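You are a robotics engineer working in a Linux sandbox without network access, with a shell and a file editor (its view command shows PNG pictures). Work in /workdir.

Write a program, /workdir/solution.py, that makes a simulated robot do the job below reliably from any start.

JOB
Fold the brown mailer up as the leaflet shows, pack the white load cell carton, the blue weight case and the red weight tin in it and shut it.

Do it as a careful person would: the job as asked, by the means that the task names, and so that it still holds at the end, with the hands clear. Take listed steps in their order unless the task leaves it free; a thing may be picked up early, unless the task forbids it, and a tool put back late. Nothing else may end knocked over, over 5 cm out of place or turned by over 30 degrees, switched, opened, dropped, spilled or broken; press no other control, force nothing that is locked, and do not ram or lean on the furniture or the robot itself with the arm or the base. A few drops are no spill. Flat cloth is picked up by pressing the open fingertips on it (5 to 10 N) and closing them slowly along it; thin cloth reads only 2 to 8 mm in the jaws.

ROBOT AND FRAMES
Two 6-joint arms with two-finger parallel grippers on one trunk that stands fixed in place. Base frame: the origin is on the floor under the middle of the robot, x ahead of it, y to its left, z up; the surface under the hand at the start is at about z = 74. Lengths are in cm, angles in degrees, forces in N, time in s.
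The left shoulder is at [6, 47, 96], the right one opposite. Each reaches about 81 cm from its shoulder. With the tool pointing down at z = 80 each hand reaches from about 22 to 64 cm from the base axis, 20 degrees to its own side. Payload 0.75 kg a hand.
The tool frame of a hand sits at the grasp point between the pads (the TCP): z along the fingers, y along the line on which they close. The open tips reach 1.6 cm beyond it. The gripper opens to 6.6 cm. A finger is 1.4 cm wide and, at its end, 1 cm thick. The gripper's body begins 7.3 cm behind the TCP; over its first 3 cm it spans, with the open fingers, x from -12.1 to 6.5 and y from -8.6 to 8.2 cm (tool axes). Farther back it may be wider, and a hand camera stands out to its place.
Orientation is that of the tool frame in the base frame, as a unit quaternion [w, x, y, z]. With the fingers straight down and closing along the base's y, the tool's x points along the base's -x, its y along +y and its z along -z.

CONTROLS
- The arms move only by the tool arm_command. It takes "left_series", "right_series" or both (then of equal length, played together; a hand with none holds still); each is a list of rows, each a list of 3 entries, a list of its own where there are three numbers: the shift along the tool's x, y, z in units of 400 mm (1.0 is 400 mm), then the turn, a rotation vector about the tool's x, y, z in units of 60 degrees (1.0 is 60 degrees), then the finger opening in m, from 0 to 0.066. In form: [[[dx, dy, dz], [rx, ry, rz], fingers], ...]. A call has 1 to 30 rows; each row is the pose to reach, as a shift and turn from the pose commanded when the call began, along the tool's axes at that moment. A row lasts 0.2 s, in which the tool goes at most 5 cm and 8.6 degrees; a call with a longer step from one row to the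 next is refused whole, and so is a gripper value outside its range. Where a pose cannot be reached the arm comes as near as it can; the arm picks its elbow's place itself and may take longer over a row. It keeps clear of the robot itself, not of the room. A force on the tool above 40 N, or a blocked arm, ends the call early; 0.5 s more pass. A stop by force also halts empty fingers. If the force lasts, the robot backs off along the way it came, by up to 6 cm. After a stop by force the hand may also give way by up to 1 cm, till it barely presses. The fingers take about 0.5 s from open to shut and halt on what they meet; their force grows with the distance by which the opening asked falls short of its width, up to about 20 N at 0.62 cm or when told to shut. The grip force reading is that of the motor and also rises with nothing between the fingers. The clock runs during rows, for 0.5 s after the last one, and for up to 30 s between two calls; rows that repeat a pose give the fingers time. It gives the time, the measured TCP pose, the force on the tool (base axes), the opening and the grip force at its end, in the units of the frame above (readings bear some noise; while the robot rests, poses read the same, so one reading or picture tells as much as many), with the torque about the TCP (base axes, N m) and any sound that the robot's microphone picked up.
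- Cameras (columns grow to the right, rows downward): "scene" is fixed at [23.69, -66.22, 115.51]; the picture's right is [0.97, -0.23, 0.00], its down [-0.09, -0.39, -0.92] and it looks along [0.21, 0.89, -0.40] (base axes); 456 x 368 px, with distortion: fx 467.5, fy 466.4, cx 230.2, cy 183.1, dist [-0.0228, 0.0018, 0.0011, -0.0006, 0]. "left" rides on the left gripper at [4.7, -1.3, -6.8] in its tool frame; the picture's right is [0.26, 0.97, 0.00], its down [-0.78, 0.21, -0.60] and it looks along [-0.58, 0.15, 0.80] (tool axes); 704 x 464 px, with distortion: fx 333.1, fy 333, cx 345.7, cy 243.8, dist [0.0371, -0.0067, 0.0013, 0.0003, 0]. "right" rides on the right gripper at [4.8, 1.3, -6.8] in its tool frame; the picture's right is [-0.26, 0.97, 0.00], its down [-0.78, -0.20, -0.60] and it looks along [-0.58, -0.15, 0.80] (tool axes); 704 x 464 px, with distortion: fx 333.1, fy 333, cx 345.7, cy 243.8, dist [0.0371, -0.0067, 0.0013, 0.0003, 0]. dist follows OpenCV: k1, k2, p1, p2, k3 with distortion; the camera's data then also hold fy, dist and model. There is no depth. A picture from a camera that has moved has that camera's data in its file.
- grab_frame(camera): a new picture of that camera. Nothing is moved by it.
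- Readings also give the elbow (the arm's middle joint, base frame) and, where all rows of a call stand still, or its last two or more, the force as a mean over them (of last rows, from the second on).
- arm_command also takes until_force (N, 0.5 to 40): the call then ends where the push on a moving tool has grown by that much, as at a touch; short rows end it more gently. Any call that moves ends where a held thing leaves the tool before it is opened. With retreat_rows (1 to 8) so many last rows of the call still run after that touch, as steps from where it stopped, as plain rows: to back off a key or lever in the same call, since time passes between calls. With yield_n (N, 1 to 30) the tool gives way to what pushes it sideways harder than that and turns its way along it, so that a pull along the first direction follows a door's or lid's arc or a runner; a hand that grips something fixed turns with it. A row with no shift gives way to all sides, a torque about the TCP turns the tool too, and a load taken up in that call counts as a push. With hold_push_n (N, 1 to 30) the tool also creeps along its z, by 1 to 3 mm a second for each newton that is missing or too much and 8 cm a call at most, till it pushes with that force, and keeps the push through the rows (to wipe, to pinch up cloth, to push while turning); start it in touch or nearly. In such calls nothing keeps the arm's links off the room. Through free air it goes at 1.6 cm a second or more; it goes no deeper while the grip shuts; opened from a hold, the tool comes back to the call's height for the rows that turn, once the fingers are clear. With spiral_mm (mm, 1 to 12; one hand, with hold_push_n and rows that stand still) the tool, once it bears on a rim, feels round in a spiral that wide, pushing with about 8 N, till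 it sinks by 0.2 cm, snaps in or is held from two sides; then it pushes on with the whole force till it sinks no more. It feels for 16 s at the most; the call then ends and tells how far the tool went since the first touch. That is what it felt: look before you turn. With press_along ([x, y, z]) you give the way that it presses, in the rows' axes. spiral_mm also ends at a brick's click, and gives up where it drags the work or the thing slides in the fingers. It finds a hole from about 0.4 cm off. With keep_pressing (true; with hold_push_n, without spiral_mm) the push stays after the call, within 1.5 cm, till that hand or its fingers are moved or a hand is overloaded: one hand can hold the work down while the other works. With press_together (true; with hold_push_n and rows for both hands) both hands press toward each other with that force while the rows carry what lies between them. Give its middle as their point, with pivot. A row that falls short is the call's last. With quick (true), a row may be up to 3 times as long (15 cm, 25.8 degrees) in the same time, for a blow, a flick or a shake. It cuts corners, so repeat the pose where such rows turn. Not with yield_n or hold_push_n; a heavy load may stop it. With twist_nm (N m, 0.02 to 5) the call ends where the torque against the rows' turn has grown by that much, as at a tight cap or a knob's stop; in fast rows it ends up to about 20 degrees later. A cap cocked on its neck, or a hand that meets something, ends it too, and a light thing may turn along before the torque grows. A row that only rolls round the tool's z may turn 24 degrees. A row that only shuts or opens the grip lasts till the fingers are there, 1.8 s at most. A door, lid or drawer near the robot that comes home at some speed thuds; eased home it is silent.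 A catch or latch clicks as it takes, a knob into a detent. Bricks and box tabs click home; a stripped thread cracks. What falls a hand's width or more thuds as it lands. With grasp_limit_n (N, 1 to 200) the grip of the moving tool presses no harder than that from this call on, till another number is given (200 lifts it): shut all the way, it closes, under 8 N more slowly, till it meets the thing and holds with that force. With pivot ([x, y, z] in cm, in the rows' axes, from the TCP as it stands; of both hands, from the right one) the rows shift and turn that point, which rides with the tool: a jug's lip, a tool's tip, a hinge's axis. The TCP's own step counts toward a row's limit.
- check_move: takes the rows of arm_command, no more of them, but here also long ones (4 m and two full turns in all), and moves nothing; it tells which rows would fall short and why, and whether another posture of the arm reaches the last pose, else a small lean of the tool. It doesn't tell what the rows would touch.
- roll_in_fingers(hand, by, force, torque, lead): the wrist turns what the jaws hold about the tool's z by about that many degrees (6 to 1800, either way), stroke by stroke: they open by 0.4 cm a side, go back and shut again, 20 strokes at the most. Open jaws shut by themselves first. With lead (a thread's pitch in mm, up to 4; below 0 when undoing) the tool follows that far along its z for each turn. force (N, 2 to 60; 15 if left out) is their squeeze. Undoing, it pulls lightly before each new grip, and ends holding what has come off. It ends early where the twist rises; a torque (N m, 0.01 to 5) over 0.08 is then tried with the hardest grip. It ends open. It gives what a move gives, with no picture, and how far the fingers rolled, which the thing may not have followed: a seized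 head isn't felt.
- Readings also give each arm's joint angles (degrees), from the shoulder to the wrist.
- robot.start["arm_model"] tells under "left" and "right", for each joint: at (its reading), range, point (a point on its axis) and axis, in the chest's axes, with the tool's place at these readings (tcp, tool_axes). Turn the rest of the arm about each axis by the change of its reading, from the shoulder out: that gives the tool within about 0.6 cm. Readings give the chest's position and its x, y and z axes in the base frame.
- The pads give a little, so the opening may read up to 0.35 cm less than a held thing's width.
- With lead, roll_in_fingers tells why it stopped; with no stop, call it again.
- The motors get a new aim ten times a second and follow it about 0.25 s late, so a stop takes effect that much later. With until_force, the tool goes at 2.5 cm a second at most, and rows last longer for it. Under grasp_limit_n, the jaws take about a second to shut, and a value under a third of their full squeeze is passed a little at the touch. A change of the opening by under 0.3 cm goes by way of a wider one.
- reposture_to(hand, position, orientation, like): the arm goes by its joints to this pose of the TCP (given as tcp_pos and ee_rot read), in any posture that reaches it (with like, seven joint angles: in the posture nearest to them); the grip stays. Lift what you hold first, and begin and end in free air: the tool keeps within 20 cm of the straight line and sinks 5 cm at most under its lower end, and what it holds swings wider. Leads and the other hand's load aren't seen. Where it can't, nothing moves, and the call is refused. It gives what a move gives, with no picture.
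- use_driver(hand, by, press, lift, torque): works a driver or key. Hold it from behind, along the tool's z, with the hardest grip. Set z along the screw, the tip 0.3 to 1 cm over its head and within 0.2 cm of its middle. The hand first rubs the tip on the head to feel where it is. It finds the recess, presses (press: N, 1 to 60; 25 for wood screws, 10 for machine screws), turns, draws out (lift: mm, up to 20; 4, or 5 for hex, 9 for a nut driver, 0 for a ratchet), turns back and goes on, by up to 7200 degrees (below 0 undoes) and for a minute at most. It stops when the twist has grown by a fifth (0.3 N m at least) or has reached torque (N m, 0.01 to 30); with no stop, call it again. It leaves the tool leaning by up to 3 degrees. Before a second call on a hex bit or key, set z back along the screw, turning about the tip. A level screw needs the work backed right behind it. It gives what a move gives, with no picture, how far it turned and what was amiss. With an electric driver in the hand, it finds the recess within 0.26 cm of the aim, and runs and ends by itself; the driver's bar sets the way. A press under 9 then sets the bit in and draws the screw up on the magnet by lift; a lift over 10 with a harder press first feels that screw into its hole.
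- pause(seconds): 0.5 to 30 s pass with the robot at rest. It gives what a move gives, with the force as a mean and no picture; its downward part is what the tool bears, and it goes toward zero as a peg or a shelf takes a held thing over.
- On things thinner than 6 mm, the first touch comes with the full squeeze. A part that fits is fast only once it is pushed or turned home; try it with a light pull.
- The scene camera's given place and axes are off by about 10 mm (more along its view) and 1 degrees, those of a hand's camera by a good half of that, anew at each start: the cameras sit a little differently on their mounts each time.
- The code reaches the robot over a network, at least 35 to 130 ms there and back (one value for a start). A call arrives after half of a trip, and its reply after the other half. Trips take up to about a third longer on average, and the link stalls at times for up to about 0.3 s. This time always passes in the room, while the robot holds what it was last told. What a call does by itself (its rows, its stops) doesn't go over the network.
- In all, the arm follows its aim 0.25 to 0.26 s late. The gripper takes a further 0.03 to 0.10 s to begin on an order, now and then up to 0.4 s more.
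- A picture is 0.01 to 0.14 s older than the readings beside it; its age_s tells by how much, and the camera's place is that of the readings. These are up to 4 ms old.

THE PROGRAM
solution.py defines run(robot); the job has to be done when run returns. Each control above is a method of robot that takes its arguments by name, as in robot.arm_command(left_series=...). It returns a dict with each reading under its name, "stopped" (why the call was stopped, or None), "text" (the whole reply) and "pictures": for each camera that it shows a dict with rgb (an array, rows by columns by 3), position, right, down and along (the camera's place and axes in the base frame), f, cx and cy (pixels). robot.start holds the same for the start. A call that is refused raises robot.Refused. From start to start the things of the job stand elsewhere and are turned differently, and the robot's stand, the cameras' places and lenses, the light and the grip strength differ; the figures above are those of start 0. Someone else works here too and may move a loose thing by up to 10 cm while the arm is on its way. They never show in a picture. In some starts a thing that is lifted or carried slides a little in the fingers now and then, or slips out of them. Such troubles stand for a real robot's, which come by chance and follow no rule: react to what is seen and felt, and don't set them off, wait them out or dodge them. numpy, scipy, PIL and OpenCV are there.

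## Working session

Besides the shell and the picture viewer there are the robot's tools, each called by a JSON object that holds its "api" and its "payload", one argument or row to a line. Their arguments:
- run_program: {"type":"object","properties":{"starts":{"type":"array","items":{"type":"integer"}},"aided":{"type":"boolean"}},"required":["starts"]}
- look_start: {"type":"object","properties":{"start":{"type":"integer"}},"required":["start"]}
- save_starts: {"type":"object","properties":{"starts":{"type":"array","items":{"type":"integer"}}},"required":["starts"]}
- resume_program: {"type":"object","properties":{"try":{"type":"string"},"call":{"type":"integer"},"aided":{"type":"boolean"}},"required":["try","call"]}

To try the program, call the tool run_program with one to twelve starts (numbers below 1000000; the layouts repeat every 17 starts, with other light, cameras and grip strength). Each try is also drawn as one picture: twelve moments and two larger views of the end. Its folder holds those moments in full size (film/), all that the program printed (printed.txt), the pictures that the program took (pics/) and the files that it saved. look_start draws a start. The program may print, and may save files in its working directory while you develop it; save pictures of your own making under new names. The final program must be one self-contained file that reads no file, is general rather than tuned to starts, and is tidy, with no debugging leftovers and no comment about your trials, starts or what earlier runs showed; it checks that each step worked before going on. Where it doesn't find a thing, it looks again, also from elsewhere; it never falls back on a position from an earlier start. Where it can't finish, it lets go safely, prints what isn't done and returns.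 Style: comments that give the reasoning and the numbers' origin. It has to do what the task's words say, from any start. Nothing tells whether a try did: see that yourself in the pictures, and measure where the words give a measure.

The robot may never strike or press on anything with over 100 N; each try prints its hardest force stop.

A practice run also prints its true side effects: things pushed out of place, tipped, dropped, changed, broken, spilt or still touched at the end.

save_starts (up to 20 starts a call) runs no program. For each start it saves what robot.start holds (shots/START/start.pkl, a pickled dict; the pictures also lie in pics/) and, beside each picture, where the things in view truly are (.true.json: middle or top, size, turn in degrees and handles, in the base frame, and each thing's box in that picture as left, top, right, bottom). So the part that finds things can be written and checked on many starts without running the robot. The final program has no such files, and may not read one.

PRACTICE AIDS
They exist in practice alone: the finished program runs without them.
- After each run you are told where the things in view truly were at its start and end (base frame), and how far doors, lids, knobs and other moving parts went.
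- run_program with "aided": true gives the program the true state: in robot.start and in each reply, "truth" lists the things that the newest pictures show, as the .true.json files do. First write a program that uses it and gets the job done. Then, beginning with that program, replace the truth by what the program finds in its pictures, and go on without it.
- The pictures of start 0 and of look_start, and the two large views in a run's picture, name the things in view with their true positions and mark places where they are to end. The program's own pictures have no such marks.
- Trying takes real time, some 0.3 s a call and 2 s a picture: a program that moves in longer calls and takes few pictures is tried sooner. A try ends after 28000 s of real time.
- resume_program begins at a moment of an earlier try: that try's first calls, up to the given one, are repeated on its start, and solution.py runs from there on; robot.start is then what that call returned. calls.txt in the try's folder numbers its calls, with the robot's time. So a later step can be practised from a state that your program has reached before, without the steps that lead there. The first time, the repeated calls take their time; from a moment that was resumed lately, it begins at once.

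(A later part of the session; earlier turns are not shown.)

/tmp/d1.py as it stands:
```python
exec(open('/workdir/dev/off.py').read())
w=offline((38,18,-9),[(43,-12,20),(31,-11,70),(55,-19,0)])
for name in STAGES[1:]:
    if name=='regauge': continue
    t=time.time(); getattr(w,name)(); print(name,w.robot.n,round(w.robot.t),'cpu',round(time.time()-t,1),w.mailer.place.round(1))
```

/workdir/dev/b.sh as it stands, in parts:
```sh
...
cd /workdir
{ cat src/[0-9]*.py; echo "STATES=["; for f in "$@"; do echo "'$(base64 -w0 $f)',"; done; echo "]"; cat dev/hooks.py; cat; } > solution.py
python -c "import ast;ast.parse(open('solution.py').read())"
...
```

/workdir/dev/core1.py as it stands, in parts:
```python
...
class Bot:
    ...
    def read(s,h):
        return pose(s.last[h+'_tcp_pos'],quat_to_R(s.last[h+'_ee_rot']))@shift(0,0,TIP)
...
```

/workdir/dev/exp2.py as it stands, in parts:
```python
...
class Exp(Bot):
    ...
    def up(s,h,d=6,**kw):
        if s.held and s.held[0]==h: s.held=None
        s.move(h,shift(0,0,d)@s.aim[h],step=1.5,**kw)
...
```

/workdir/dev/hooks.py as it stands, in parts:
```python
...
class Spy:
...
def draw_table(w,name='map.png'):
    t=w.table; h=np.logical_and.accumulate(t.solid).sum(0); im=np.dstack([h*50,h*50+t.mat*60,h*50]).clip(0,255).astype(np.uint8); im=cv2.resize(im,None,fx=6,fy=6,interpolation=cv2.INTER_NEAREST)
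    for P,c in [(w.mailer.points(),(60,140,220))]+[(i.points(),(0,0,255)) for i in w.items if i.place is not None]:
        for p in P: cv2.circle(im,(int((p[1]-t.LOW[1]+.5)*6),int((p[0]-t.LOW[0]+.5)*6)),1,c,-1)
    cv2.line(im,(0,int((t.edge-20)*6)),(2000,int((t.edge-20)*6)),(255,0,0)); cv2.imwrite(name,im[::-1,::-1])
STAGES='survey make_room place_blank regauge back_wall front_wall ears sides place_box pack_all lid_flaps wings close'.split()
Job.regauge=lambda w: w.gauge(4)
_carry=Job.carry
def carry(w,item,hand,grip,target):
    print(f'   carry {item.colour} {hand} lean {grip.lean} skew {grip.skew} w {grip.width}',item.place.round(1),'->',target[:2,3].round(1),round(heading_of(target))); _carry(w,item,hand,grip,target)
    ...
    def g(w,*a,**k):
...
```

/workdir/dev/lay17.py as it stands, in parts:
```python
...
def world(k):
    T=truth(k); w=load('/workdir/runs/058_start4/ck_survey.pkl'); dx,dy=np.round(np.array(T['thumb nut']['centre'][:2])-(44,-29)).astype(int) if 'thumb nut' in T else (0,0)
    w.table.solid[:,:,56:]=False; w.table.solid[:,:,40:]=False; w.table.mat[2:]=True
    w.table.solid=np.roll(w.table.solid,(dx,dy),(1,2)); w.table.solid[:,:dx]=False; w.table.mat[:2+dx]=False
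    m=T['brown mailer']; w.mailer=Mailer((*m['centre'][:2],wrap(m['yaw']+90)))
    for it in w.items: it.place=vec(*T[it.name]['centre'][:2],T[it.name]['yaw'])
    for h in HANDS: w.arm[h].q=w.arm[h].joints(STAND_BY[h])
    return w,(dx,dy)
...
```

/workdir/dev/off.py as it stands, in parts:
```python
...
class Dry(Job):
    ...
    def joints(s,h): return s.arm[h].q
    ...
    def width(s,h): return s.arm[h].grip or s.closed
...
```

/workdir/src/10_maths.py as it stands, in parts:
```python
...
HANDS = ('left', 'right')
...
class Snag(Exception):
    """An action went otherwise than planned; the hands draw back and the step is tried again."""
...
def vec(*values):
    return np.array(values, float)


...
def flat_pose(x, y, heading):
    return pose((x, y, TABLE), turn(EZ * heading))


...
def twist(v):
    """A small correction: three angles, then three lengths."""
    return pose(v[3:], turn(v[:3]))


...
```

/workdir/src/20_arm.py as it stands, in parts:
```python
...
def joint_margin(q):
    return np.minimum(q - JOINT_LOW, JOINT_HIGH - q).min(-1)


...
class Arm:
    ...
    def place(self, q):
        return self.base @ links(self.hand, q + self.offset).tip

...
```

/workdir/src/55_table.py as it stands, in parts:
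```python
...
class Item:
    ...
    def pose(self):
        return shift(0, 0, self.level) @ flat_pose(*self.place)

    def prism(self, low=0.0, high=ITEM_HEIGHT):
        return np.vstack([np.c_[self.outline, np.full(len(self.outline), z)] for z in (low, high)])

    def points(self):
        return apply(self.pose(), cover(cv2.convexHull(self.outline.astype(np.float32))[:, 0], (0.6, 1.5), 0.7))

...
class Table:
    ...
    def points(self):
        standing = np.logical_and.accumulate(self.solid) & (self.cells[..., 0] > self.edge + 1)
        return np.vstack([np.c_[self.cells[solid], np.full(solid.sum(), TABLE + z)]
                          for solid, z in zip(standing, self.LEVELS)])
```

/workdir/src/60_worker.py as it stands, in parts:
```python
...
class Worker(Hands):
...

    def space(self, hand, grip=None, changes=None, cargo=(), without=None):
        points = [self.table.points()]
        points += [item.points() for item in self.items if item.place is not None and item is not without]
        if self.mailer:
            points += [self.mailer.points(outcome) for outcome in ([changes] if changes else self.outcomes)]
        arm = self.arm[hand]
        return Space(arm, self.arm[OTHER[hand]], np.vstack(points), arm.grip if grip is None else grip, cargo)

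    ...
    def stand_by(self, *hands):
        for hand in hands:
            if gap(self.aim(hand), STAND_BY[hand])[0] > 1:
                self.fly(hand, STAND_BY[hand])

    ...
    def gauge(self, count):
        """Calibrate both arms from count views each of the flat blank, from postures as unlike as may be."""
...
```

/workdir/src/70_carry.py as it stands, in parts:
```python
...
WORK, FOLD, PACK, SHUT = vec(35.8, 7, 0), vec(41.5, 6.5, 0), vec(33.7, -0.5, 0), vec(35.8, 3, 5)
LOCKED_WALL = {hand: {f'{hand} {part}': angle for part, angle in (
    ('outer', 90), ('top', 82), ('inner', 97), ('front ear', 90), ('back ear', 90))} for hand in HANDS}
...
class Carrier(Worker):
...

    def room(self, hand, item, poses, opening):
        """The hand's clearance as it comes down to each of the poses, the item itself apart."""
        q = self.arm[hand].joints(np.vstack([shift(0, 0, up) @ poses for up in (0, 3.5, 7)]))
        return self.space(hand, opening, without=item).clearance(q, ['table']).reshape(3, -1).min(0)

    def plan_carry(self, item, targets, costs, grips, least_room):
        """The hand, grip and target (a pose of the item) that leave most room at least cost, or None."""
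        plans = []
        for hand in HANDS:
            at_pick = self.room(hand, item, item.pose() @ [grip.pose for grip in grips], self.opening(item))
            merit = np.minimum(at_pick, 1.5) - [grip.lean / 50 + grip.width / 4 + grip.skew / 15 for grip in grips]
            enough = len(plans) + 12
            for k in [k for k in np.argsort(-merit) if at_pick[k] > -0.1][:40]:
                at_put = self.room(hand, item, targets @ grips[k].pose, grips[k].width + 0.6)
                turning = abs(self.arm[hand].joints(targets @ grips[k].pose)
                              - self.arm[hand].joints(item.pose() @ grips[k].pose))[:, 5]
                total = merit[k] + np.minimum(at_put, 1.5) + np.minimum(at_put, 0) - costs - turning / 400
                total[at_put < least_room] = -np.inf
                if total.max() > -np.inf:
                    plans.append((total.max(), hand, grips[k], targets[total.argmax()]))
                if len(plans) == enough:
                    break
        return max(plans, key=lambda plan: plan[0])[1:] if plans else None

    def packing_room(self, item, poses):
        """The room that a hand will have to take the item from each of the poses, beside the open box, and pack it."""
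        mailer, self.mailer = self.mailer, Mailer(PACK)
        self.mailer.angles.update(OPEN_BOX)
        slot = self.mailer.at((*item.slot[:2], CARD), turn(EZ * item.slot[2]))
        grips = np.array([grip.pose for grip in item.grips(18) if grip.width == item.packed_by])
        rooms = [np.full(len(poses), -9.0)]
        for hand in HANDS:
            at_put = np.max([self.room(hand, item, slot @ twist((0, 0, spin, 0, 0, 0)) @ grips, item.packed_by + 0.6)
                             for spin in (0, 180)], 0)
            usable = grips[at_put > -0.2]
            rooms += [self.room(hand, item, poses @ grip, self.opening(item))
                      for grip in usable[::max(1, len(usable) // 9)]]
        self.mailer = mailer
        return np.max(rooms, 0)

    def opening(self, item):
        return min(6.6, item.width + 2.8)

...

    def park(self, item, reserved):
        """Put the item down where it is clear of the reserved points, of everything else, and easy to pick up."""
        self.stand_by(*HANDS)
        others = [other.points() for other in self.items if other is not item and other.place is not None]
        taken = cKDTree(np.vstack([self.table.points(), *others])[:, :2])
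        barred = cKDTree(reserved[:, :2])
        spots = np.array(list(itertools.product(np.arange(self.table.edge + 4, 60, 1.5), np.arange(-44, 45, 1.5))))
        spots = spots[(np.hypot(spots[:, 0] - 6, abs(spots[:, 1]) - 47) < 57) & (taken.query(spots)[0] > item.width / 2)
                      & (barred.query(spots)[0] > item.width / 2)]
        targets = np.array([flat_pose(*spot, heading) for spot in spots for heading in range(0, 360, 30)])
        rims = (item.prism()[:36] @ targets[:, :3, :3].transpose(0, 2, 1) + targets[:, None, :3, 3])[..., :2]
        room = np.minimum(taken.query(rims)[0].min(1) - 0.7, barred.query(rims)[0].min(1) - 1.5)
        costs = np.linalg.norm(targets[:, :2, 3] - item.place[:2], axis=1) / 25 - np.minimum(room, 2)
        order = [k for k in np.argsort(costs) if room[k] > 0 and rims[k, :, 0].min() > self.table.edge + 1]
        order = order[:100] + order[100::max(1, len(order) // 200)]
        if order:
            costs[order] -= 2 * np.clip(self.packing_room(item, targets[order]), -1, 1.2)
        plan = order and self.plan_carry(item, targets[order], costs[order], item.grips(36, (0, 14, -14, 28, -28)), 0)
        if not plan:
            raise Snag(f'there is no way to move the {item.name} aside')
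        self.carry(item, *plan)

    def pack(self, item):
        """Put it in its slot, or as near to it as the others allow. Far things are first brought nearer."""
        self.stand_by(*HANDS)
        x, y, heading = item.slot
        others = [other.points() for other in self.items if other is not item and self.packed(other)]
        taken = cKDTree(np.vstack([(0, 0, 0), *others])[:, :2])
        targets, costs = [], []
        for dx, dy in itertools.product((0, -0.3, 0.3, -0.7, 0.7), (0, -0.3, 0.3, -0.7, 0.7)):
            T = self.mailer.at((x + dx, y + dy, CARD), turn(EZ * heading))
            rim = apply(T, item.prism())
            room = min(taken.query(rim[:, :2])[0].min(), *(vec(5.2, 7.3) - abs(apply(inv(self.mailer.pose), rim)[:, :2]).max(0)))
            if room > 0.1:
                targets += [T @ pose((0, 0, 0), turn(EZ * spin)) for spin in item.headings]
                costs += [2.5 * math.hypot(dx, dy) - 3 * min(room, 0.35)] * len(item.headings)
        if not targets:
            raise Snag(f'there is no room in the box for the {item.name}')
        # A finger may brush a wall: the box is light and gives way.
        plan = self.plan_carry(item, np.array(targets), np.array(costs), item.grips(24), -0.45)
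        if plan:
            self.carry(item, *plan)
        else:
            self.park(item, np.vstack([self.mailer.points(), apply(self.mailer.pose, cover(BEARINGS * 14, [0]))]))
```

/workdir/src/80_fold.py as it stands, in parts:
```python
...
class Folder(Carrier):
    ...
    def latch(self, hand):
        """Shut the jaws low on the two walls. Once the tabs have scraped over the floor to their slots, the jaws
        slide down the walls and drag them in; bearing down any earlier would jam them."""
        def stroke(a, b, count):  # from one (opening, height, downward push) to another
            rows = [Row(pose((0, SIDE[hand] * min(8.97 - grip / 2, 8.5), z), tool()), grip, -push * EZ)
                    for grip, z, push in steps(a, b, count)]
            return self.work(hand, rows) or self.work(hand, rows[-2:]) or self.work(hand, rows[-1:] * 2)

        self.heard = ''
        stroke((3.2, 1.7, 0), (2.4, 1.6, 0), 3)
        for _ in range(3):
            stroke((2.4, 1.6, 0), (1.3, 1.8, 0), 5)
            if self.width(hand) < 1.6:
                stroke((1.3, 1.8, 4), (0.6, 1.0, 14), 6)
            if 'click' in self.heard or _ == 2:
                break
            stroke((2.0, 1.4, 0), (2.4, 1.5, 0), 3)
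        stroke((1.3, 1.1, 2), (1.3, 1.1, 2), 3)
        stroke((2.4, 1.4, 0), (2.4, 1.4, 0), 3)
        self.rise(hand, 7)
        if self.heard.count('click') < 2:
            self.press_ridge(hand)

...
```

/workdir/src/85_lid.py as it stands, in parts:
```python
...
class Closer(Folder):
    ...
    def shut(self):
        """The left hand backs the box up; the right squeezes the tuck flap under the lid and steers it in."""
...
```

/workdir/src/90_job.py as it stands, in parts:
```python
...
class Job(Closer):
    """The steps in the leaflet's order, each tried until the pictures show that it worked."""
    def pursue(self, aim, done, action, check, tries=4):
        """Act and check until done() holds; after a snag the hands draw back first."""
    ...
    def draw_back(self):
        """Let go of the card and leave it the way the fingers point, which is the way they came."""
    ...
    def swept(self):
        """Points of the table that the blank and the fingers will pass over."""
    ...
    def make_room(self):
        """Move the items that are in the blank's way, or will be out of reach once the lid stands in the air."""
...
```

```bash
cd /workdir; cat src/50_vision.py
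```

```text
# ---------------------------------------------------------------------------------------------- pictures

def ramp(value, low, high):
    return np.clip((value - low) / (high - low), 0, 1)


def sample(image, uv):
    """The image's values at sub-pixel places, and 0 outside it."""
    return ndimage.map_coordinates(image, [uv[..., 1], uv[..., 0]], order=1, mode='constant')


class Eye:
    """A pinhole camera at a pose in the base frame."""

    def __init__(self, lens, size, camera):
        self.lens, self.size, self.camera = lens, size, camera

    def project(self, points):
        local = (points - self.camera[:3, 3]) @ self.camera[:3, :3]
        return local[..., :2] / np.maximum(local[..., 2:], 1) * self.lens.diagonal()[:2] + self.lens[:2, 2]

    def slope(self, points, normals):
        """How fast each point's image moves along its normal as the point moves (pixels per cm)."""
        uv = self.project(points)
        return np.stack([((self.project(points + d / 100) - uv) * normals).sum(-1) * 100 for d in np.eye(3)], -1)

    def paint(self, corners, splits, scale=1):
        """The silhouette of convex polygons, scale times smaller than the picture."""
        mask = np.zeros((self.size[1] // scale, self.size[0] // scale), np.uint8)
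        for polygon in np.split((((self.project(corners) + 0.5) / scale - 0.5) * 16).astype(np.int32), splits):
            cv2.fillConvexPoly(mask, polygon, 1, shift=4)
        return mask

    def shadow(self, centres, radii):
        """The part of the picture that these balls hide."""
        mask = np.zeros(self.size[::-1], np.uint8)
        depths = (centres - self.camera[:3, 3]) @ self.camera[:3, 2]
        for uv, depth, radius in zip(self.project(centres), depths, radii):
            if depth > radius + 1:
                cv2.circle(mask, uv.astype(int).tolist(), int(self.lens[0, 0] * radius / depth), 1, -1)
        return mask

    def ground(self, uv, z=TABLE):
        """Where the pixels' rays meet the level z; rays above the horizon end far away."""
        rays = np.c_[(uv - self.lens[:2, 2]) / self.lens.diagonal()[:2], np.ones(len(uv))] @ self.camera[:3, :3].T
        return self.camera[:3, 3] + rays * (z - self.camera[2, 3]) / np.minimum(rays[:, 2:], -0.01)


class View(Eye):
    """A hand camera's picture, freed of distortion and sorted into colours.

    Ratios of the colour channels keep their value in shade, so the classes are cut in their logarithms:
    red to blue is 0.4 to 0.9 on the card and under 0.2 on the green mat, the grey robot and white things.
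    """

    def __init__(self, picture, arm):
        lens = np.array([[picture['f'], 0, picture['cx']], [0, picture['fy'], picture['cy']], [0, 0, 1]])
        rgb = cv2.undistort(picture['rgb'], lens, np.asarray(picture['dist'], float))
        axes = Rotation.from_matrix(np.c_[picture['right'], picture['down'], picture['along']]).as_matrix()
        self.hand, self.grip = arm.hand, arm.grip
        self.q = solve(arm.hand, pose(picture['position'], axes) @ inv(MOUNT[arm.hand]))
        super().__init__(lens, rgb.shape[1::-1], arm.place(self.q) @ arm.mount)
        smooth = cv2.GaussianBlur(rgb.astype(np.float32), (0, 0), 0.8) + 4
        r, g, b = np.moveaxis(np.log(smooth), -1, 0)
        self.light, warm, green = smooth[..., 1], r - b, g - (r + b) / 2
        # The mat fills much of every picture, so it serves to take out the camera's colour cast.
        greenish = (green > 0.09) & (abs(warm) < 0.2) & (self.light > 50)
        mat_warm, mat_green, mat_light = ([np.median(v[greenish]) for v in (warm, green, self.light)]
                                          if greenish.mean() > 0.02 else (0, 0.17, 110))
        warm, red = warm - mat_warm, r - g - mat_warm / 2
        self.card = ramp(warm, 0.14, 0.42) * (red > 0.17 * warm - 0.1 * (warm < 0.42)) * (red < 0.72 * warm)
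        self.card *= self.light > 12
        self.mat = ((green > 0.55 * mat_green) & (abs(warm) < 0.2) & (red < -0.05)).astype(np.float32)
        self.red = ramp(red, 0.3, 0.6) * (red > 0.72 * warm)
        self.blue = ramp(-warm, 0.35, 0.7) * (b - g > 0.15)
        grey = (1 - self.mat) * (abs(warm) < 0.22) * (abs(green) < 0.2)
        self.white = (grey * ramp(self.light / mat_light, 0.6, 0.8)).astype(np.float32)
        self.dark = np.maximum(grey - self.white, self.light <= 12).astype(np.float32)  # the robot, mostly
        # Evidence for the mailer's silhouette; the robot may hide anything, so it counts neither way.
        self.evidence = self.card - self.mat - self.white
        self.coarse = cv2.resize(self.evidence, (self.size[0] // 2, self.size[1] // 2), interpolation=cv2.INTER_AREA)

    def level(self, image, low, high, step, z=TABLE):
        """The image as a map of the level z, indexed by x and y from low to high."""
        x, y = np.meshgrid(*[np.arange(a, b, step) for a, b in zip(low, high)], indexing='ij')
        points = np.stack([x, y, np.full(x.shape, z)], -1)
        ahead = unit(points - self.camera[:3, 3]) @ self.camera[:3, 2] > 0.3
        return (sample(image, self.project(points)) * ahead).astype(np.float32)

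    def crossings(self, inside, uv, normals, radius, hiding):
        """How far along each normal the inside class ends, and whether it ends there in plain sight."""
        offsets = np.arange(-radius - 3, radius + 4.0)
        places = uv[:, None] + normals[:, None] * offsets[:, None]
        profile, hidden = sample(inside, places), 1 - sample(1 - hiding, places)
        n = len(offsets) - 7
        before, after = profile[:, 3:3 + n], profile[:, 4:4 + n]
        ends = ((before >= 0.5) & (after < 0.5) & (profile[:, :n] + profile[:, 1:n + 1] > 1.1)
                & (profile[:, 6:6 + n] + profile[:, 7:] < 0.7) & (hidden[:, 6:6 + n] + hidden[:, 7:] < 0.8))
        found = offsets[3:3 + n] + (before - 0.5) / np.maximum(before - after, 1e-6)
        nearest = np.where(ends, abs(found), np.inf).argmin(1)
        rows = np.arange(len(uv))
        return np.where(ends.any(1), found[rows, nearest], 0), ends.any(1)

    def finger_crossings(self, uv, normals, radius):
        """Likewise for the steepest rise from a dark finger to a lighter background."""
        offsets = np.arange(-radius - 3, radius + 3.1, 0.5)
        profile = sample(self.light, uv[:, None] + normals[:, None] * offsets[:, None])
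        inner, outer = profile[:, :-12], profile[:, 12:]
        rise = np.log((profile[:, 8:-4] + 1) / (profile[:, 4:-8] + 1)) * ((inner < 70) & (outer > inner + 30))
        found = offsets[6:-6][(rise * (1 - 0.2 * abs(offsets[6:-6]) / radius)).argmax(1)]
        steepness, middles = np.maximum(np.diff(profile), 0) ** 2 + 1e-9, offsets[1:] - 0.25
        for _ in range(2):
            found = np.average(np.broadcast_to(middles, steepness.shape), 1,
                               steepness * (abs(middles - found[:, None]) < 2.6))
        return found, rise.max(1) > 0.22


def settle(jacobian, offsets, prior, pull, scale):
    """One Gauss-Newton step on edge offsets with outliers weighted down: the step, information and weights.

    Neighbouring edge points share their errors, so each counts as if it were good to 1.5 pixels only.
    """
    weights = np.ones(len(offsets))
    for width in (4, 2, 1, 1):
        information = jacobian.T @ (jacobian * weights[:, None]) / max(1.5, scale) ** 2
        step = np.linalg.solve(information + prior, jacobian.T @ (weights * offsets) / max(1.5, scale) ** 2 + pull)
        weights = 1 / (1 + ((offsets - jacobian @ step) / (scale * width)) ** 2) ** 2
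    return step, information, weights


def camera_jacobian(camera, points, slopes):
    """How the edge offsets change with a twist of the camera."""
    return -np.c_[np.radians(np.cross(points - camera[:3, 3], slopes)) @ camera[:3, :3], slopes @ camera[:3, :3]]


def outward(eye, points, directions, inner):
    """The images of edge points, and the edge's normals there that lead away from the inner points."""
    uv = eye.project(points)
    normals = unit(eye.project(points + directions / 20) - uv)[:, ::-1] * vec(1, -1)
    return uv, normals * np.sign(((uv - eye.project(inner)) * normals).sum(1))[:, None]


# ---------------------------------------------------------------------------------------------- the mailer in pictures

SWAY = vec(0.15, 0.15, 0.15, 0.08, 0.08, 0.08)  # a calibrated camera's twist from where it is thought to be


def rim_table():
    rims = [along_outline(panel.outline, 0.5) for panel in PANELS.values()]
    owner = np.concatenate([np.full(len(points), k) for k, (points, _) in enumerate(rims)])
    points, directions = (np.pad(np.vstack(part), ((0, 0), (0, 1))) for part in zip(*rims))
    centres = np.array([(*panel.outline.mean(0), CARD / 2) for panel in PANELS.values()])
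    return owner, points, directions, centres[owner]


def carried_by(name):
    return [] if name == 'base' else carried_by(PANELS[name].parent) + [name]


RIM_PANEL, RIM_POINTS, RIM_DIRECTIONS, RIM_CENTRES = rim_table()
CARRIES = np.array([[crease in carried_by(name) for crease in CREASES] for name in PANELS])
FACES = [(k, np.c_[panel.outline, np.full(len(panel.outline), z)])
         for k, panel in enumerate(PANELS.values()) for z in (0, CARD)]
FACE_PANEL = np.concatenate([np.full(len(corners), k) for k, corners in FACES])
FACE_CORNERS = np.vstack([corners for _, corners in FACES])
FACE_SPLITS = np.cumsum([len(corners) for _, corners in FACES])[:-1]


def face_corners(panel_poses):
    F = np.array(list(panel_poses.values()))[FACE_PANEL]
    return np.einsum('nij,nj->ni', F[:, :3, :3], FACE_CORNERS) + F[:, :3, 3]


def silhouette(eye, mailer):
    """Points on the mailer's outline in the picture: pixels, normals, and how they move along these with
    the mailer's state (place and creases) and with a twist of the camera."""
    panel_poses = mailer.frames()
    F = np.array(list(panel_poses.values()))[RIM_PANEL]
    low, directions, inner = (np.einsum('nij,nj->ni', F[:, :3, :3], v) for v in (RIM_POINTS, RIM_DIRECTIONS, RIM_CENTRES))
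    low, inner, across = low + F[:, :3, 3], inner + F[:, :3, 3], F[:, :3, 2] * CARD
    uv, normals = outward(eye, low + across / 2, directions, inner)
    # Of the card's two faces, the one that sticks out farther makes the outline.
    upper = ((eye.project(low + across) - uv) * normals).sum(1) > 0
    points = low + across * upper[:, None]
    uv = eye.project(points)
    mask = eye.paint(face_corners(panel_poses), FACE_SPLITS)
    keep = ((sample(mask, uv + 2.5 * normals) == 0) & (sample(mask, uv + 6 * normals) == 0)
            & (uv > 4).all(1) & (uv < vec(*eye.size) - 5).all(1))
    points, uv, normals = points[keep], uv[keep], normals[keep]
    slopes = eye.slope(points, normals)
    screws = [(mailer.pose[:3, 3], EZ)] + [(apply(panel_poses[name], PANELS[name].hinge),
                                            panel_poses[name][:3, :3] @ PANELS[name].axis) for name in CREASES]
    turns = np.radians(np.stack([np.cross(points - hinge, slopes) @ axis for hinge, axis in screws], 1))
    turns[:, 1:] *= CARRIES[RIM_PANEL[keep]]
    return uv, normals, np.c_[slopes[:, :2], turns], camera_jacobian(eye.camera, points, slopes)


def fit_outline(mailer, views, expected, spread, sway, radii):
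    """Move the mailer and, within sway, the cameras until its outline lies on the card's edges.

    Returns the information that the edges gave, and the share of the outline in plain sight that they fit.
    """
    size = len(spread)
    prior = np.diag(np.r_[spread, np.tile(sway, len(views))] ** -2.0)
    cameras, twists = [view.camera for view in views], np.zeros((len(views), 6))
    for radius in radii:
        rows, offsets, in_sight = [], [], 0
        for k, view in enumerate(views):
            uv, normals, by_state, by_camera = silhouette(view, mailer)
            found, good = view.crossings(view.card, uv, normals, radius, view.dark)
            rows.append(np.c_[by_state, np.pad(by_camera, ((0, 0), (6 * k, 6 * (len(views) - 1 - k))))][good])
            offsets.append(found[good])
            in_sight += (good | (sample(view.dark, uv + 4 * normals) + sample(view.dark, uv - 4 * normals) < 0.5)).sum()
        pull = prior @ np.r_[expected - mailer.state, -twists.ravel()]
        step, information, weights = settle(np.vstack(rows), np.concatenate(offsets), prior, pull, max(1.2, radius / 3))
        mailer.state, twists = mailer.state + step[:size], twists + step[size:].reshape(-1, 6)
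        for view, camera, correction in zip(views, cameras, twists):
            view.camera = camera @ twist(correction)
    return information, (weights > 0.25).sum() / max(in_sight, 60)


def overlap(mailer, views):
    """The evidence for card that the mailer's silhouette covers; 30 coarse pixels make about a square cm."""
    corners = face_corners(mailer.frames())
    return sum(view.coarse[view.paint(corners, FACE_SPLITS, 2) > 0].sum() for view in views) / 30


def track(mailer, views, expected, spread):
    """Fit the mailer to the views. Returns how uncertain each quantity still is, and the outline's share that fits.

    Edges only pull from close by, so each uncertain quantity is first tried over its whole range, parents
    before their flaps. A flap may then cover for an error of its parent, so a parent is also tried with its
    flaps put back, and there are three rounds.
    """
    def score(state):
        mailer.state = state
        return overlap(mailer, views) - (((state - expected) / spread) ** 2).sum() * 0.7

    size, cameras = len(spread), [view.camera for view in views]
    loose = np.flatnonzero(spread > np.r_[0.2, 0.2, 1, np.full(len(CREASES), 3)])
    rivals = np.zeros(size)
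    for stage in range(3):
        best = mailer.state
        for k in np.r_[loose[loose < 6], loose] if stage == 0 else loose[loose >= 3]:
            centre = expected[k] if k >= 3 else best[k]
            values = np.r_[best[k], centre + np.linspace(-3, 3, 13 if k < 3 else 25) * spread[k]]
            flaps = np.r_[[False] * 3, CARRIES[1:, k - 3]] if k >= 3 else np.zeros(size, bool)
            bases = [best, np.where(flaps, expected, best)][:1 + (flaps[loose].sum() > 1)]
            states = np.array([np.where(np.arange(size) == k, value, base) for base in bases for value in values])
            scores = np.array([score(state) for state in states])
            best = states[scores.argmax()]
            # A flap seen edge on or against other card fits about as well at other angles.
            rivals[k] = np.average((states[:, k] - best[k]) ** 2, weights=np.exp((scores - scores.max()) / 1.5)) ** 0.5
        mailer.state = best
        for view, camera in zip(views, cameras):
            view.camera = camera
        information, share = fit_outline(mailer, views, expected, spread, SWAY, (12, 6, 4) if stage < 2 else (5, 3, 3))
    rivals[:3] = 0
    return np.maximum(doubts(information, spread), rivals), share


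def recognise(mailer, views, guesses, spread):
    """Track the mailer from each guessed state that is not plainly wrong, and keep the fit that covers most card."""
    cameras, fits, place, bar = [view.camera for view in views], [], guesses[0][:3], -np.inf
    for guess in guesses:
        mailer.state = np.r_[place, guess[3:]]
        if overlap(mailer, views) > bar:
            doubt, share = track(mailer, views, guess, spread)
            fits.append((overlap(mailer, views) + 30 * share, mailer.state, doubt, share))
            if len(fits) == 1 and share > 0.66:
                place = mailer.place
                mailer.state = np.r_[place, guess[3:]]
                bar = overlap(mailer, views) - 10
            for view, camera in zip(views, cameras):
                view.camera = camera
    _, mailer.state, doubt, share = max(fits, key=lambda fit: fit[0])
    return doubt, share


def regain(mailer, views):
    """Search 14 cm and 45 degrees round the mailer's last place for where it covers most card."""
    def score(place):
        mailer.place = place
        return overlap(mailer, views)

    shifts = itertools.product(range(-14, 15, 2), range(-14, 15, 2), range(-45, 46, 15))
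    mailer.place = max(mailer.place + np.array(list(shifts)), key=score)


def doubts(information, spread):
    """The standard deviations that are left of spread after edges with this information."""
    sways = np.resize(SWAY, len(information) - len(spread))
    return np.sqrt(np.linalg.inv(information + np.diag(np.r_[spread, sways] ** -2.0)).diagonal()[:len(spread)])


def find_blank(view):
    """The place of the flat blank by a search of the whole table, and how much of it shows there."""
    step, low, reach = 0.5, vec(-5, -50), 60
    evidence = view.level(view.evidence, low, (95, 80), step)
    best = (0, None)
    for heading in range(-180, 180, 4):
        template = np.zeros((2 * reach + 1,) * 2, np.float32)
        for panel in PANELS.values():
            corners = panel.outline @ turn(EZ * heading)[:2, :2].T / step + reach
            cv2.fillConvexPoly(template, (corners[:, ::-1] * 16).astype(np.int32), 1, shift=4)
        # The leaflet and the table's rim are brown too, so card that goes on past the outline counts against it.
        margin = cv2.dilate(template, np.ones((9, 9))) - template
        score = cv2.matchTemplate(evidence, template - margin / 2, cv2.TM_CCORR) / (template.sum() + margin.sum() / 2)
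        cell = np.unravel_index(score.argmax(), score.shape)
        best = max(best, (score[cell], (*(low + (vec(*cell) + reach) * step), heading)), key=lambda pair: pair[0])
    return best[1], best[0]


# ---------------------------------------------------------------------------------------------- calibration

def finger_edges(grip):
    """Points and directions on the two long edges and the end of each open finger, and a point inside it."""
    runs = [((-0.146, -0.028, 0), (-0.345, 0.092, -1), np.linspace(0.25, 2.8, 12)),
            ((0.818, 0.091, 0), (0.209, 0.408, -1), np.linspace(0.2, 2.0, 12)),
            ((0.336, -0.005, -0.026), (1, 0.022, 0.041), np.linspace(-0.35, 0.35, 6))]
    edges = np.array([(vec(*start) + vec(*way) * s + EY * grip / 2, way, (0.336, grip / 2 + 0.3, -1.2))
                      for start, way, lengths in runs for s in lengths])
    return np.moveaxis(np.vstack([edges, edges * vec(1, -1, 1)]), 1, 0)


def fit_mount(views):
    """The camera's twist on its mount, from the dark fingers' outline in its pictures, and its information."""
    prior = np.diag(vec(0.4, 0.4, 0.6, 0.4, 0.4, 0.7) ** -2)
    correction = np.zeros(6)
    for radius in (45, 30, 15, 8, 4, 3):
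        rows, offsets = [], []
        for view in views:
            eye = Eye(view.lens, view.size, MOUNT[view.hand] @ twist(correction))
            points, directions, inner = finger_edges(view.grip)
            uv, normals = outward(eye, points, directions, inner)
            offset, good = view.finger_crossings(uv, normals, radius)
            rows.append(camera_jacobian(eye.camera, points, eye.slope(points, normals))[good])
            offsets.append(offset[good])
        step, information, _ = settle(np.vstack(rows), np.concatenate(offsets), prior, -prior @ correction,
                                      max(0.8, radius / 4))
        correction += step
    return correction, information * 4 / len(views) + prior


Sighting = namedtuple('Sighting', 'hand q camera root rest')  # camera in the blank's frame; rest numbers its places


def calibrate(arms, mounts, sightings, places):
    """Fit each arm's joint offsets, base and camera mount, and the blank's places, to the sightings."""
    middle = shift(35, 0, TABLE)
    hands, q, cameras, weights, rests = (np.array(column) for column in zip(*sightings))

    def unpack(x):
        for k, arm in enumerate(arms.values()):
            offset, base, mount = x[18 * k:18 * k + 18].reshape(3, 6)
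            arm.offset, arm.base, arm.mount = offset, middle @ twist(base) @ inv(middle), MOUNT[arm.hand] @ twist(mount)
        return x[36:].reshape(-1, 3)

    def misfits(x):
        blank = np.array([flat_pose(*place) for place in unpack(x)])[list(rests)]
        told = np.where(np.equal(hands, 'left')[:, None, None], *[arm.place(q) @ arm.mount for arm in arms.values()])
        errors = np.linalg.inv(blank @ cameras) @ told
        return np.einsum('nij,nj->ni', weights, np.c_[turn_of(errors[:, :3, :3]), errors[:, :3, 3]])

    def residuals(x):
        # The joints read up to 3 degrees off, and a shoulder stands some 0.5 degrees and 0.5 cm off.
        priors = [np.r_[x[18 * k:18 * k + 12] / np.repeat([2.0, 0.5], 6), roots[hand] @ (x[18 * k + 12:18 * k + 18] - mean)]
                  for k, (hand, (mean, _)) in enumerate(mounts.items())]
        return np.r_[misfits(x).ravel(), np.concatenate(priors), (x[36:] - np.ravel(places)) / 20]

    roots = {hand: np.linalg.cholesky(information).T for hand, (_, information) in mounts.items()}
    start = np.concatenate([np.r_[arm.offset, np.zeros(6), mounts[hand][0]] for hand, arm in arms.items()] + list(places))
    x = least_squares(residuals, start, loss='soft_l1', f_scale=2, x_scale='jac', max_nfev=25).x
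    return np.linalg.norm(misfits(x), axis=1), list(unpack(x))
```

```bash
cd /workdir; cat > /tmp/l11.py <<'E'
import sys; sys.argv=['x']; __name__='x'
exec(open('/workdir/dev/lay17.py').read())
w,d=world(11); print(d,w.mailer.place,[i.place for i in w.items])
it=w.items[1]
grips=it.grips(36,(0,14,-14,28,-28))
for hand in HANDS:
    r=w.room(hand,it,it.pose()@[g.pose for g in grips],w.opening(it))
    k=np.argsort(-r)[:6]; print(hand,[(grips[j].lean,grips[j].width,round(r[j],1), round(joint_margin(w.arm[hand].joints(it.pose()@grips[j].pose)),1)) for j in k])
sw=w.swept(); print(cKDTree(sw[:,:2]).query(it.points()[:,:2])[0].min(), w.packing_room(it,it.pose()[None]))
E
python /tmp/l11.py
```

```text
(np.int64(0), np.int64(10)) [33.1 29.1 24. ] [array([32.6,  1.2, 22. ]), array([ 56.2,  10.6, -21. ]), array([ 43.2, -10.6,  70. ])]
left [(24, 4.4, np.float64(5.1), np.float64(17.3)), (18, 4.4, np.float64(4.6), np.float64(13.9)), (24, 4.4, np.float64(4.6), np.float64(17.3)), (18, 4.4, np.float64(4.5), np.float64(13.9)), (30, 4.4, np.float64(3.7), np.float64(15.1)), (30, 4.4, np.float64(3.7), np.float64(15.1))]
right [(0, 4.4, np.float64(-2.9), np.float64(-8.7)), (0, 4.4, np.float64(-2.9), np.float64(-8.7)), (0, 5.6, np.float64(-2.9), np.float64(-8.7)), (0, 5.6, np.float64(-2.9), np.float64(-8.7)), (6, 4.4, np.float64(-2.9), np.float64(-8.7)), (6, 4.4, np.float64(-2.9), np.float64(-8.7))]
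0.035270505186478354 [-9.]
```

```bash
cd /workdir; cat > /tmp/l11.py <<'E'
import sys; sys.argv=['x']; __name__='x'
exec(open('/workdir/dev/lay17.py').read())
w,d=world(11); print(d,w.mailer.place,[i.place for i in w.items])
_pc=Job.plan_carry
def pc(s,item,targets,costs,grips,least):
    p=_pc(s,item,targets,costs,grips,least)
    print(item.colour,len(targets),p is not None, 'x',targets[:,0,3].min(),targets[:,0,3].max(),'y',np.histogram(targets[:,1,3],np.arange(-50,51,10))[0])
    return p
Job.plan_carry=pc
try: w.make_room()
except GiveUp as e: print(e)
draw_table(w,'/workdir/pics/m.png')
im=cv2.imread('/workdir/pics/m.png')[::-1,::-1].copy()
for p in w.swept()[::3]: cv2.circle(im,(int((p[1]+62+.5)*6),int((p[0]-20+.5)*6)),0,(255,255,0),-1)
cv2.imwrite('/workdir/pics/m.png',im[::-1,::-1])
E
python /tmp/l11.py
```

```text
(np.int64(0), np.int64(10)) [33.1 29.1 24. ] [array([32.6,  1.2, 22. ]), array([ 56.2,  10.6, -21. ]), array([ 43.2, -10.6,  70. ])]
white 178 True x 41.0 57.5 y [ 6 58 92 22  0  0  0  0  0  0]
   carry white right lean 0 skew 0 w 3.4 [32.6  1.2 22. ] -> [ 56.  -21.5] 0
blue 64 False x 41.0 57.5 y [ 0 36 28  0  0  0  0  0  0  0]
While trying to move the blue weight case aside: there is no way to move the blue weight case aside.
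blue 64 False x 41.0 57.5 y [ 0 36 28  0  0  0  0  0  0  0]
While trying to move the blue weight case aside: there is no way to move the blue weight case aside.
blue 64 False x 41.0 57.5 y [ 0 36 28  0  0  0  0  0  0  0]
While trying to move the blue weight case aside: there is no way to move the blue weight case aside.
blue 64 False x 41.0 57.5 y [ 0 36 28  0  0  0  0  0  0  0]
While trying to move the blue weight case aside: there is no way to move the blue weight case aside.
blue 64 False x 41.0 57.5 y [ 0 36 28  0  0  0  0  0  0  0]
While trying to move the blue weight case aside: there is no way to move the blue weight case aside.
could not move the blue weight case aside
```

View /workdir/pics/m.png

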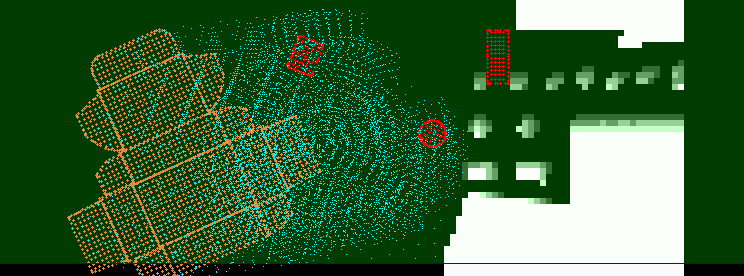

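```bash
cd /workdir; python - <<'E'
import re
def sub(f,a,b,n=1):
    s=open(f).read(); assert s.count(a)>=1,(f,a); open(f,'w').write(s.replace(a,b) if n==0 else s.replace(a,b,n))
f='src/60_worker.py'
sub(f,"cargo=(), without=None):","cargo=(), without=()):")
sub(f,"item.place is not None and item is not without]","item.place is not None and item not in without]")
f='src/70_carry.py'
sub(f,'''    def room(self, hand, item, poses, opening):
        """The hand's clearance as it comes down to each of the poses, the item itself apart."""''','''    def room(self, hand, items, poses, opening):
        """The hand's clearance as it comes down to each of the poses, these items apart."""''')
sub(f,"without=item).clearance","without=items).clearance")
sub(f,"self.room(hand, item, item.pose() @","self.room(hand, [item], item.pose() @")
sub(f,"self.room(hand, item, targets @","self.room(hand, [item], targets @")
sub(f,'''[self.room(hand, item, slot @ twist((0, 0, spin, 0, 0, 0)) @ grips, item.packed_by + 0.6)
                             for spin in (0, 180)], 0)''','''[self.room(hand, self.items, slot @ twist((0, 0, spin, 0, 0, 0)) @ grips,
                                       item.packed_by + 0.6) for spin in (0, 180)], 0)''')
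sub(f,"self.room(hand, item, poses @ grip,","self.room(hand, [item], poses @ grip,")
s=open(f).read(); a=s.index("    def park(self"); b=s.index("    def pack(self")
s=s[:a]+'''    def free_places(self, item, reserved):
        """Poses of the item that are clear of the reserved points and of everything else, and by how much."""
        others = [other.points() for other in self.items if other is not item and other.place is not None]
        taken = cKDTree(np.vstack([self.table.points(), *others])[:, :2])
        barred = cKDTree(reserved[:, :2])
        spots = np.array(list(itertools.product(np.arange(self.table.edge + 4, 60, 1.5), np.arange(-44, 45, 1.5))))
        spots = spots[(np.hypot(spots[:, 0] - 6, abs(spots[:, 1]) - 47) < 57) & (taken.query(spots)[0] > item.width / 2)
                      & (barred.query(spots)[0] > item.width / 2)]
        poses = np.array([flat_pose(*spot, heading) for spot in spots for heading in range(0, 360, 30)]).reshape(-1, 4, 4)
        rims = (item.prism()[:36] @ poses[:, :3, :3].transpose(0, 2, 1) + poses[:, None, :3, 3])[..., :2]
        room = np.minimum.reduce([taken.query(rims)[0] - 0.7, barred.query(rims)[0] - 1.5,
                                  rims[..., 0] - self.table.edge - 1]).min(1)
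        return poses[room > 0], np.minimum(room[room > 0], 2)

    def park(self, item, reserved):
        """Put the item down clear of the reserved points, where it will be easy to pick up.

        Where the hand that reaches it reaches no such place, it hands the item on by way of the middle.
        """
        self.stand_by(*HANDS)
        for relay in (False, True)[:1 + (np.linalg.norm(item.place[:2] - MIDDLE) > 8)]:
            targets, room = self.free_places(item, self.mailer.points() if relay else reserved)
            costs = np.linalg.norm(targets[:, :2, 3] - (MIDDLE if relay else item.place[:2]), axis=1)
            costs = costs / (4 if relay else 25) - room
            order = np.argsort(costs)
            order = np.r_[order[:100], order[100::max(1, len(order) // 200)]]
            if len(order) and not relay:
                costs[order] -= 2 * np.clip(self.packing_room(item, targets[order]), -1, 1.2)
            plan = len(order) and self.plan_carry(item, targets[order], costs[order],
                                                  item.grips(36, (0, 14, -14, 28, -28)), 0)
            if plan:
                return self.carry(item, *plan)
        raise Snag(f'there is no way to move the {item.name} aside')

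'''+s[b:]
s=s.replace("LOCKED_WALL = {","MIDDLE = vec(36, -3)  # both hands reach this spot with ease\nLOCKED_WALL = {",1)
open(f,'w').write(s)
f='src/80_fold.py'
sub(f,'''        stroke((3.2, 1.7, 0), (2.4, 1.6, 0), 3)
        for _ in range(3):
            stroke((2.4, 1.6, 0), (1.3, 1.8, 0), 5)
            if self.width(hand) < 1.6:
                stroke((1.3, 1.8, 4), (0.6, 1.0, 14), 6)
            if 'click' in self.heard or _ == 2:
                break
            stroke((2.0, 1.4, 0), (2.4, 1.5, 0), 3)
''','''        for start in ((3.2, 1.7, 0), (2.0, 1.4, 0), (2.0, 1.4, 0)):
            stroke(start, (2.4, 1.6, 0), 3)
            stroke((2.4, 1.6, 0), (1.3, 1.8, 0), 5)
            if self.width(hand) < 1.6:
                stroke((1.3, 1.8, 4), (0.6, 1.0, 14), 6)
            if 'click' in self.heard:
                break
''')
f='src/90_job.py'
s=open(f).read()
s+='''
    def begin(self):
        self.pursue('find the flat blank', lambda: len(self.sightings) > 7, self.survey, lambda: None, 3)

    def regauge(self):
        """Calibrate again on the blank where it now lies, since that is where the fine work is done."""
        before = len(self.sightings)
        self.pursue('calibrate the arms', lambda: len(self.sightings) > before + 3, lambda: self.gauge(4), lambda: None, 3)


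def run(robot):
    job = Job(robot)
    stages = [('find the blank', job.begin), ('clear the table', job.make_room), ('place the blank', job.place_blank),
              ('calibrate', job.regauge), ('raise the back wall', job.back_wall), ('raise the front wall', job.front_wall),
              ('fold the ears in', job.ears), ('lock the side walls', job.sides), ('move the box', job.place_box),
              ('pack the three things', job.pack_all), ("crease the lid's flaps", job.lid_flaps),
              ('get the wings in', job.wings), ('shut the lid', job.close)]
    for k, (_, stage) in enumerate(stages):
        try:
            stage()
        except (GiveUp, Snag) as reason:
            job.draw_back()
            print(f'Stopped: {reason}. Not done: {", ".join(name for name, _ in stages[k:])}.')
            return
    print('The mailer is folded, packed and shut.')
'''
open(f,'w').write(s)
f='dev/hooks.py'
sub(f,"Job.regauge=lambda w: w.gauge(4)\n","")
E
timeout 500 python dev/lay17.py 11 0 1 2 4 6 2>&1 | cut -c1-420
```

```text
11 0 10 24 ; white r L0 w 3.4 [32.6 1.2 22. ] -> [ 56. -21.5] 0 ; blue l L12 w 4.4 [ 56.2 10.6 -21. ] -> [36.5 -3.5] -30 ; blue r L0 w 5.6 [ 36.5 -3.5 -30. ] -> [ 56. -30.5] 90 ; red r L0 w 4.4 [ 43.2 -10.6 70. ] -> [ 48.5 -33.5] 0 | ; white r L0 w 3.4 [ 56. -21.5 0. ] -> [34.1 3. ] 0 ; blue r L6 w 5.6 [ 56. -30.5 90. ] -> [36.3 -3. ] 90 ; red r L0 w 4.4 [ 48.5 -33.5 0. ] -> [31.4 -3.2] 0 
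0 0 0 18 ; white r L0 w 3.4 [ 43.3 -12.3 -72. ] -> [ 44. -21.5] -150 ; blue r L0 w 5.6 [ 31.4 -10.7 151. ] -> [ 32. -20.] 0 | ; white r L0 w 3.4 [ 44. -21.5 -150. ] -> [34.1 3. ] 180 ; blue r L6 w 5.6 [ 32. -20. 0.] -> [36.3 -3. ] 90 ; red r L0 w 4.4 [ 54.9 -19.4 167. ] -> [31.4 -3.2] -165 
1 0 0 22 ; white r L0 w 3.4 [ 30. -4.3 -142. ] -> [ 50. -21.5] 180 ; blue r L0 w 4.4 [ 40.8 -5.8 138. ] -> [ 59. -27.5] 150 ; red l L0 w 4.4 [ 45.9 5.7 113. ] -> [57.5 44.5] -120 | ; white r L6 w 3.4 [ 50. -21.5 180. ] -> [34.1 3. ] 180 ; blue r L6 w 5.6 [ 59. -27.5 150. ] -> [36.3 -3. ] 90 ; red l L0 w 4.4 [ 57.5 44.5 -120. ] -> [31.4 -3.2] 180 
2 0 10 19 ; white l L24 skew 28 w 3.4 [ 57.3 8. -110. ] -> [59. 43.] -30 ; blue r L12 w 4.4 [28.6 -8.8 27. ] -> [ 57.5 -23. ] 90 ; red r L0 w 4.4 [ 43.5 -1.4 -45. ] -> [ 51.5 -14. ] -120 | ; white l L0 w 3.4 [ 59. 43. -30.] -> [34.1 3. ] 180 ; blue r L12 w 5.6 [ 57.5 -23. 90. ] -> [36.3 -3. ] 90 ; red r L24 w 4.4 [ 51.5 -14. -120. ] -> [31.4 -3.2] 15 
4 0 0 15 ; white r L6 w 3.4 [ 52.6 -9.3 161. ] -> [ 57.5 -26. ] 150 ; blue r L36 w 5.6 [61.7 -8.8 97. ] -> [ 47. -21.5] 30 | ; white r L0 w 3.4 [ 57.5 -26. 150. ] -> [34.1 3. ] 180 ; blue r L0 w 5.6 [ 47. -21.5 30. ] -> [36.3 -3. ] -90 ; red r L0 w 4.4 [ 54.4 -17. -71. ] -> [31.4 -3.2] -60 
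6 5 5 16 ; white l L30 w 3.4 [ 38.4 -5.5 -169. ] -> [59.5 44.5] -150 ; red r L0 w 4.4 [47.7 -8.2 42. ] -> [ 52. -14.] 60 | ; white l L6 w 3.4 [ 59.5 44.5 -150. ] -> [34.1 3. ] 180 ; blue r L6 w 5.6 [ 56.5 -18.6 -163. ] -> [36.3 -3. ] -90 ; red r L12 w 4.4 [ 52. -14. 60.] -> [31.4 -3.2] 90 tight fly r 0.9 pick margin r 1.6 ['carry', 'pick', 'move'] margin r 1.6 ['pick', 'jaws', 'move'] 
```

```bash
cd /workdir; timeout 550 python /tmp/d1.py 2>&1 | tail -60
```

```text
   carry white right lean 0 skew 0 w 3.4 [ 43. -12.  20.] -> [ 45.5 -21.5] 30
   carry blue right lean 0 skew 0 w 4.4 [ 31. -11.  70.] -> [ 30.5 -21.5] 60
make_room 21 34 cpu 8.4 [38. 18. -9.]
place_blank 40 71 cpu 1.8 [35.8  7.   0. ]
     tight fly left -0.7 raise_back
back_wall 99 179 cpu 3.4 [41.5  6.5  0. ]
front_wall 130 244 cpu 1.6 [41.5  6.5  0. ]
     margin left -2.1 ['<lambda>', 'fold_ear', 'move']
     margin left 0.5 ['view_from', 'fly', 'fly']
ears 200 459 cpu 4.9 [41.5  6.5  0. ]
sides 303 604 cpu 3.7 [41.5  6.5  0. ]
place_box 313 623 cpu 1.5 [33.7 -0.5  0. ]
   carry white right lean 6 skew 0 w 3.4 [ 45.5 -21.5  30. ] -> [34.1  3. ] 0
   carry blue right lean 0 skew 0 w 5.6 [ 30.5 -21.5  60. ] -> [36.3 -3. ] 90
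   carry red right lean 0 skew 0 w 4.4 [ 55. -19.   0.] -> [31.4 -3.2] 30
pack_all 349 696 cpu 9.7 [33.7 -0.5  0. ]
     room right [1.  1.3 1.7 0.6]
     room right [1.7 1.8 2.6 2.2 1.7 1.1]
     margin right 1.7 ['crease_wing', 'crease', 'move']
     room left [2.  1.3 1.9 2.2 1.7 1.1]
lid_flaps 382 836 cpu 6.9 [33.7 -0.5  0. ]
     room left [1.6 2.7 2.9 2.7]
     room left [ 4.3 -0.4  4.2 -0.4  4.2 -0.4]
     room right [-0.9  4.3 -0.9  4.2 -0.9  4.2]
wings 411 956 cpu 5.6 [35.8  3.   5. ]
     room right [ 0.9  0.6  1.4 -0.8 -1.6  1.1]
close 430 1021 cpu 3.0 [35.8  3.   5. ]
```

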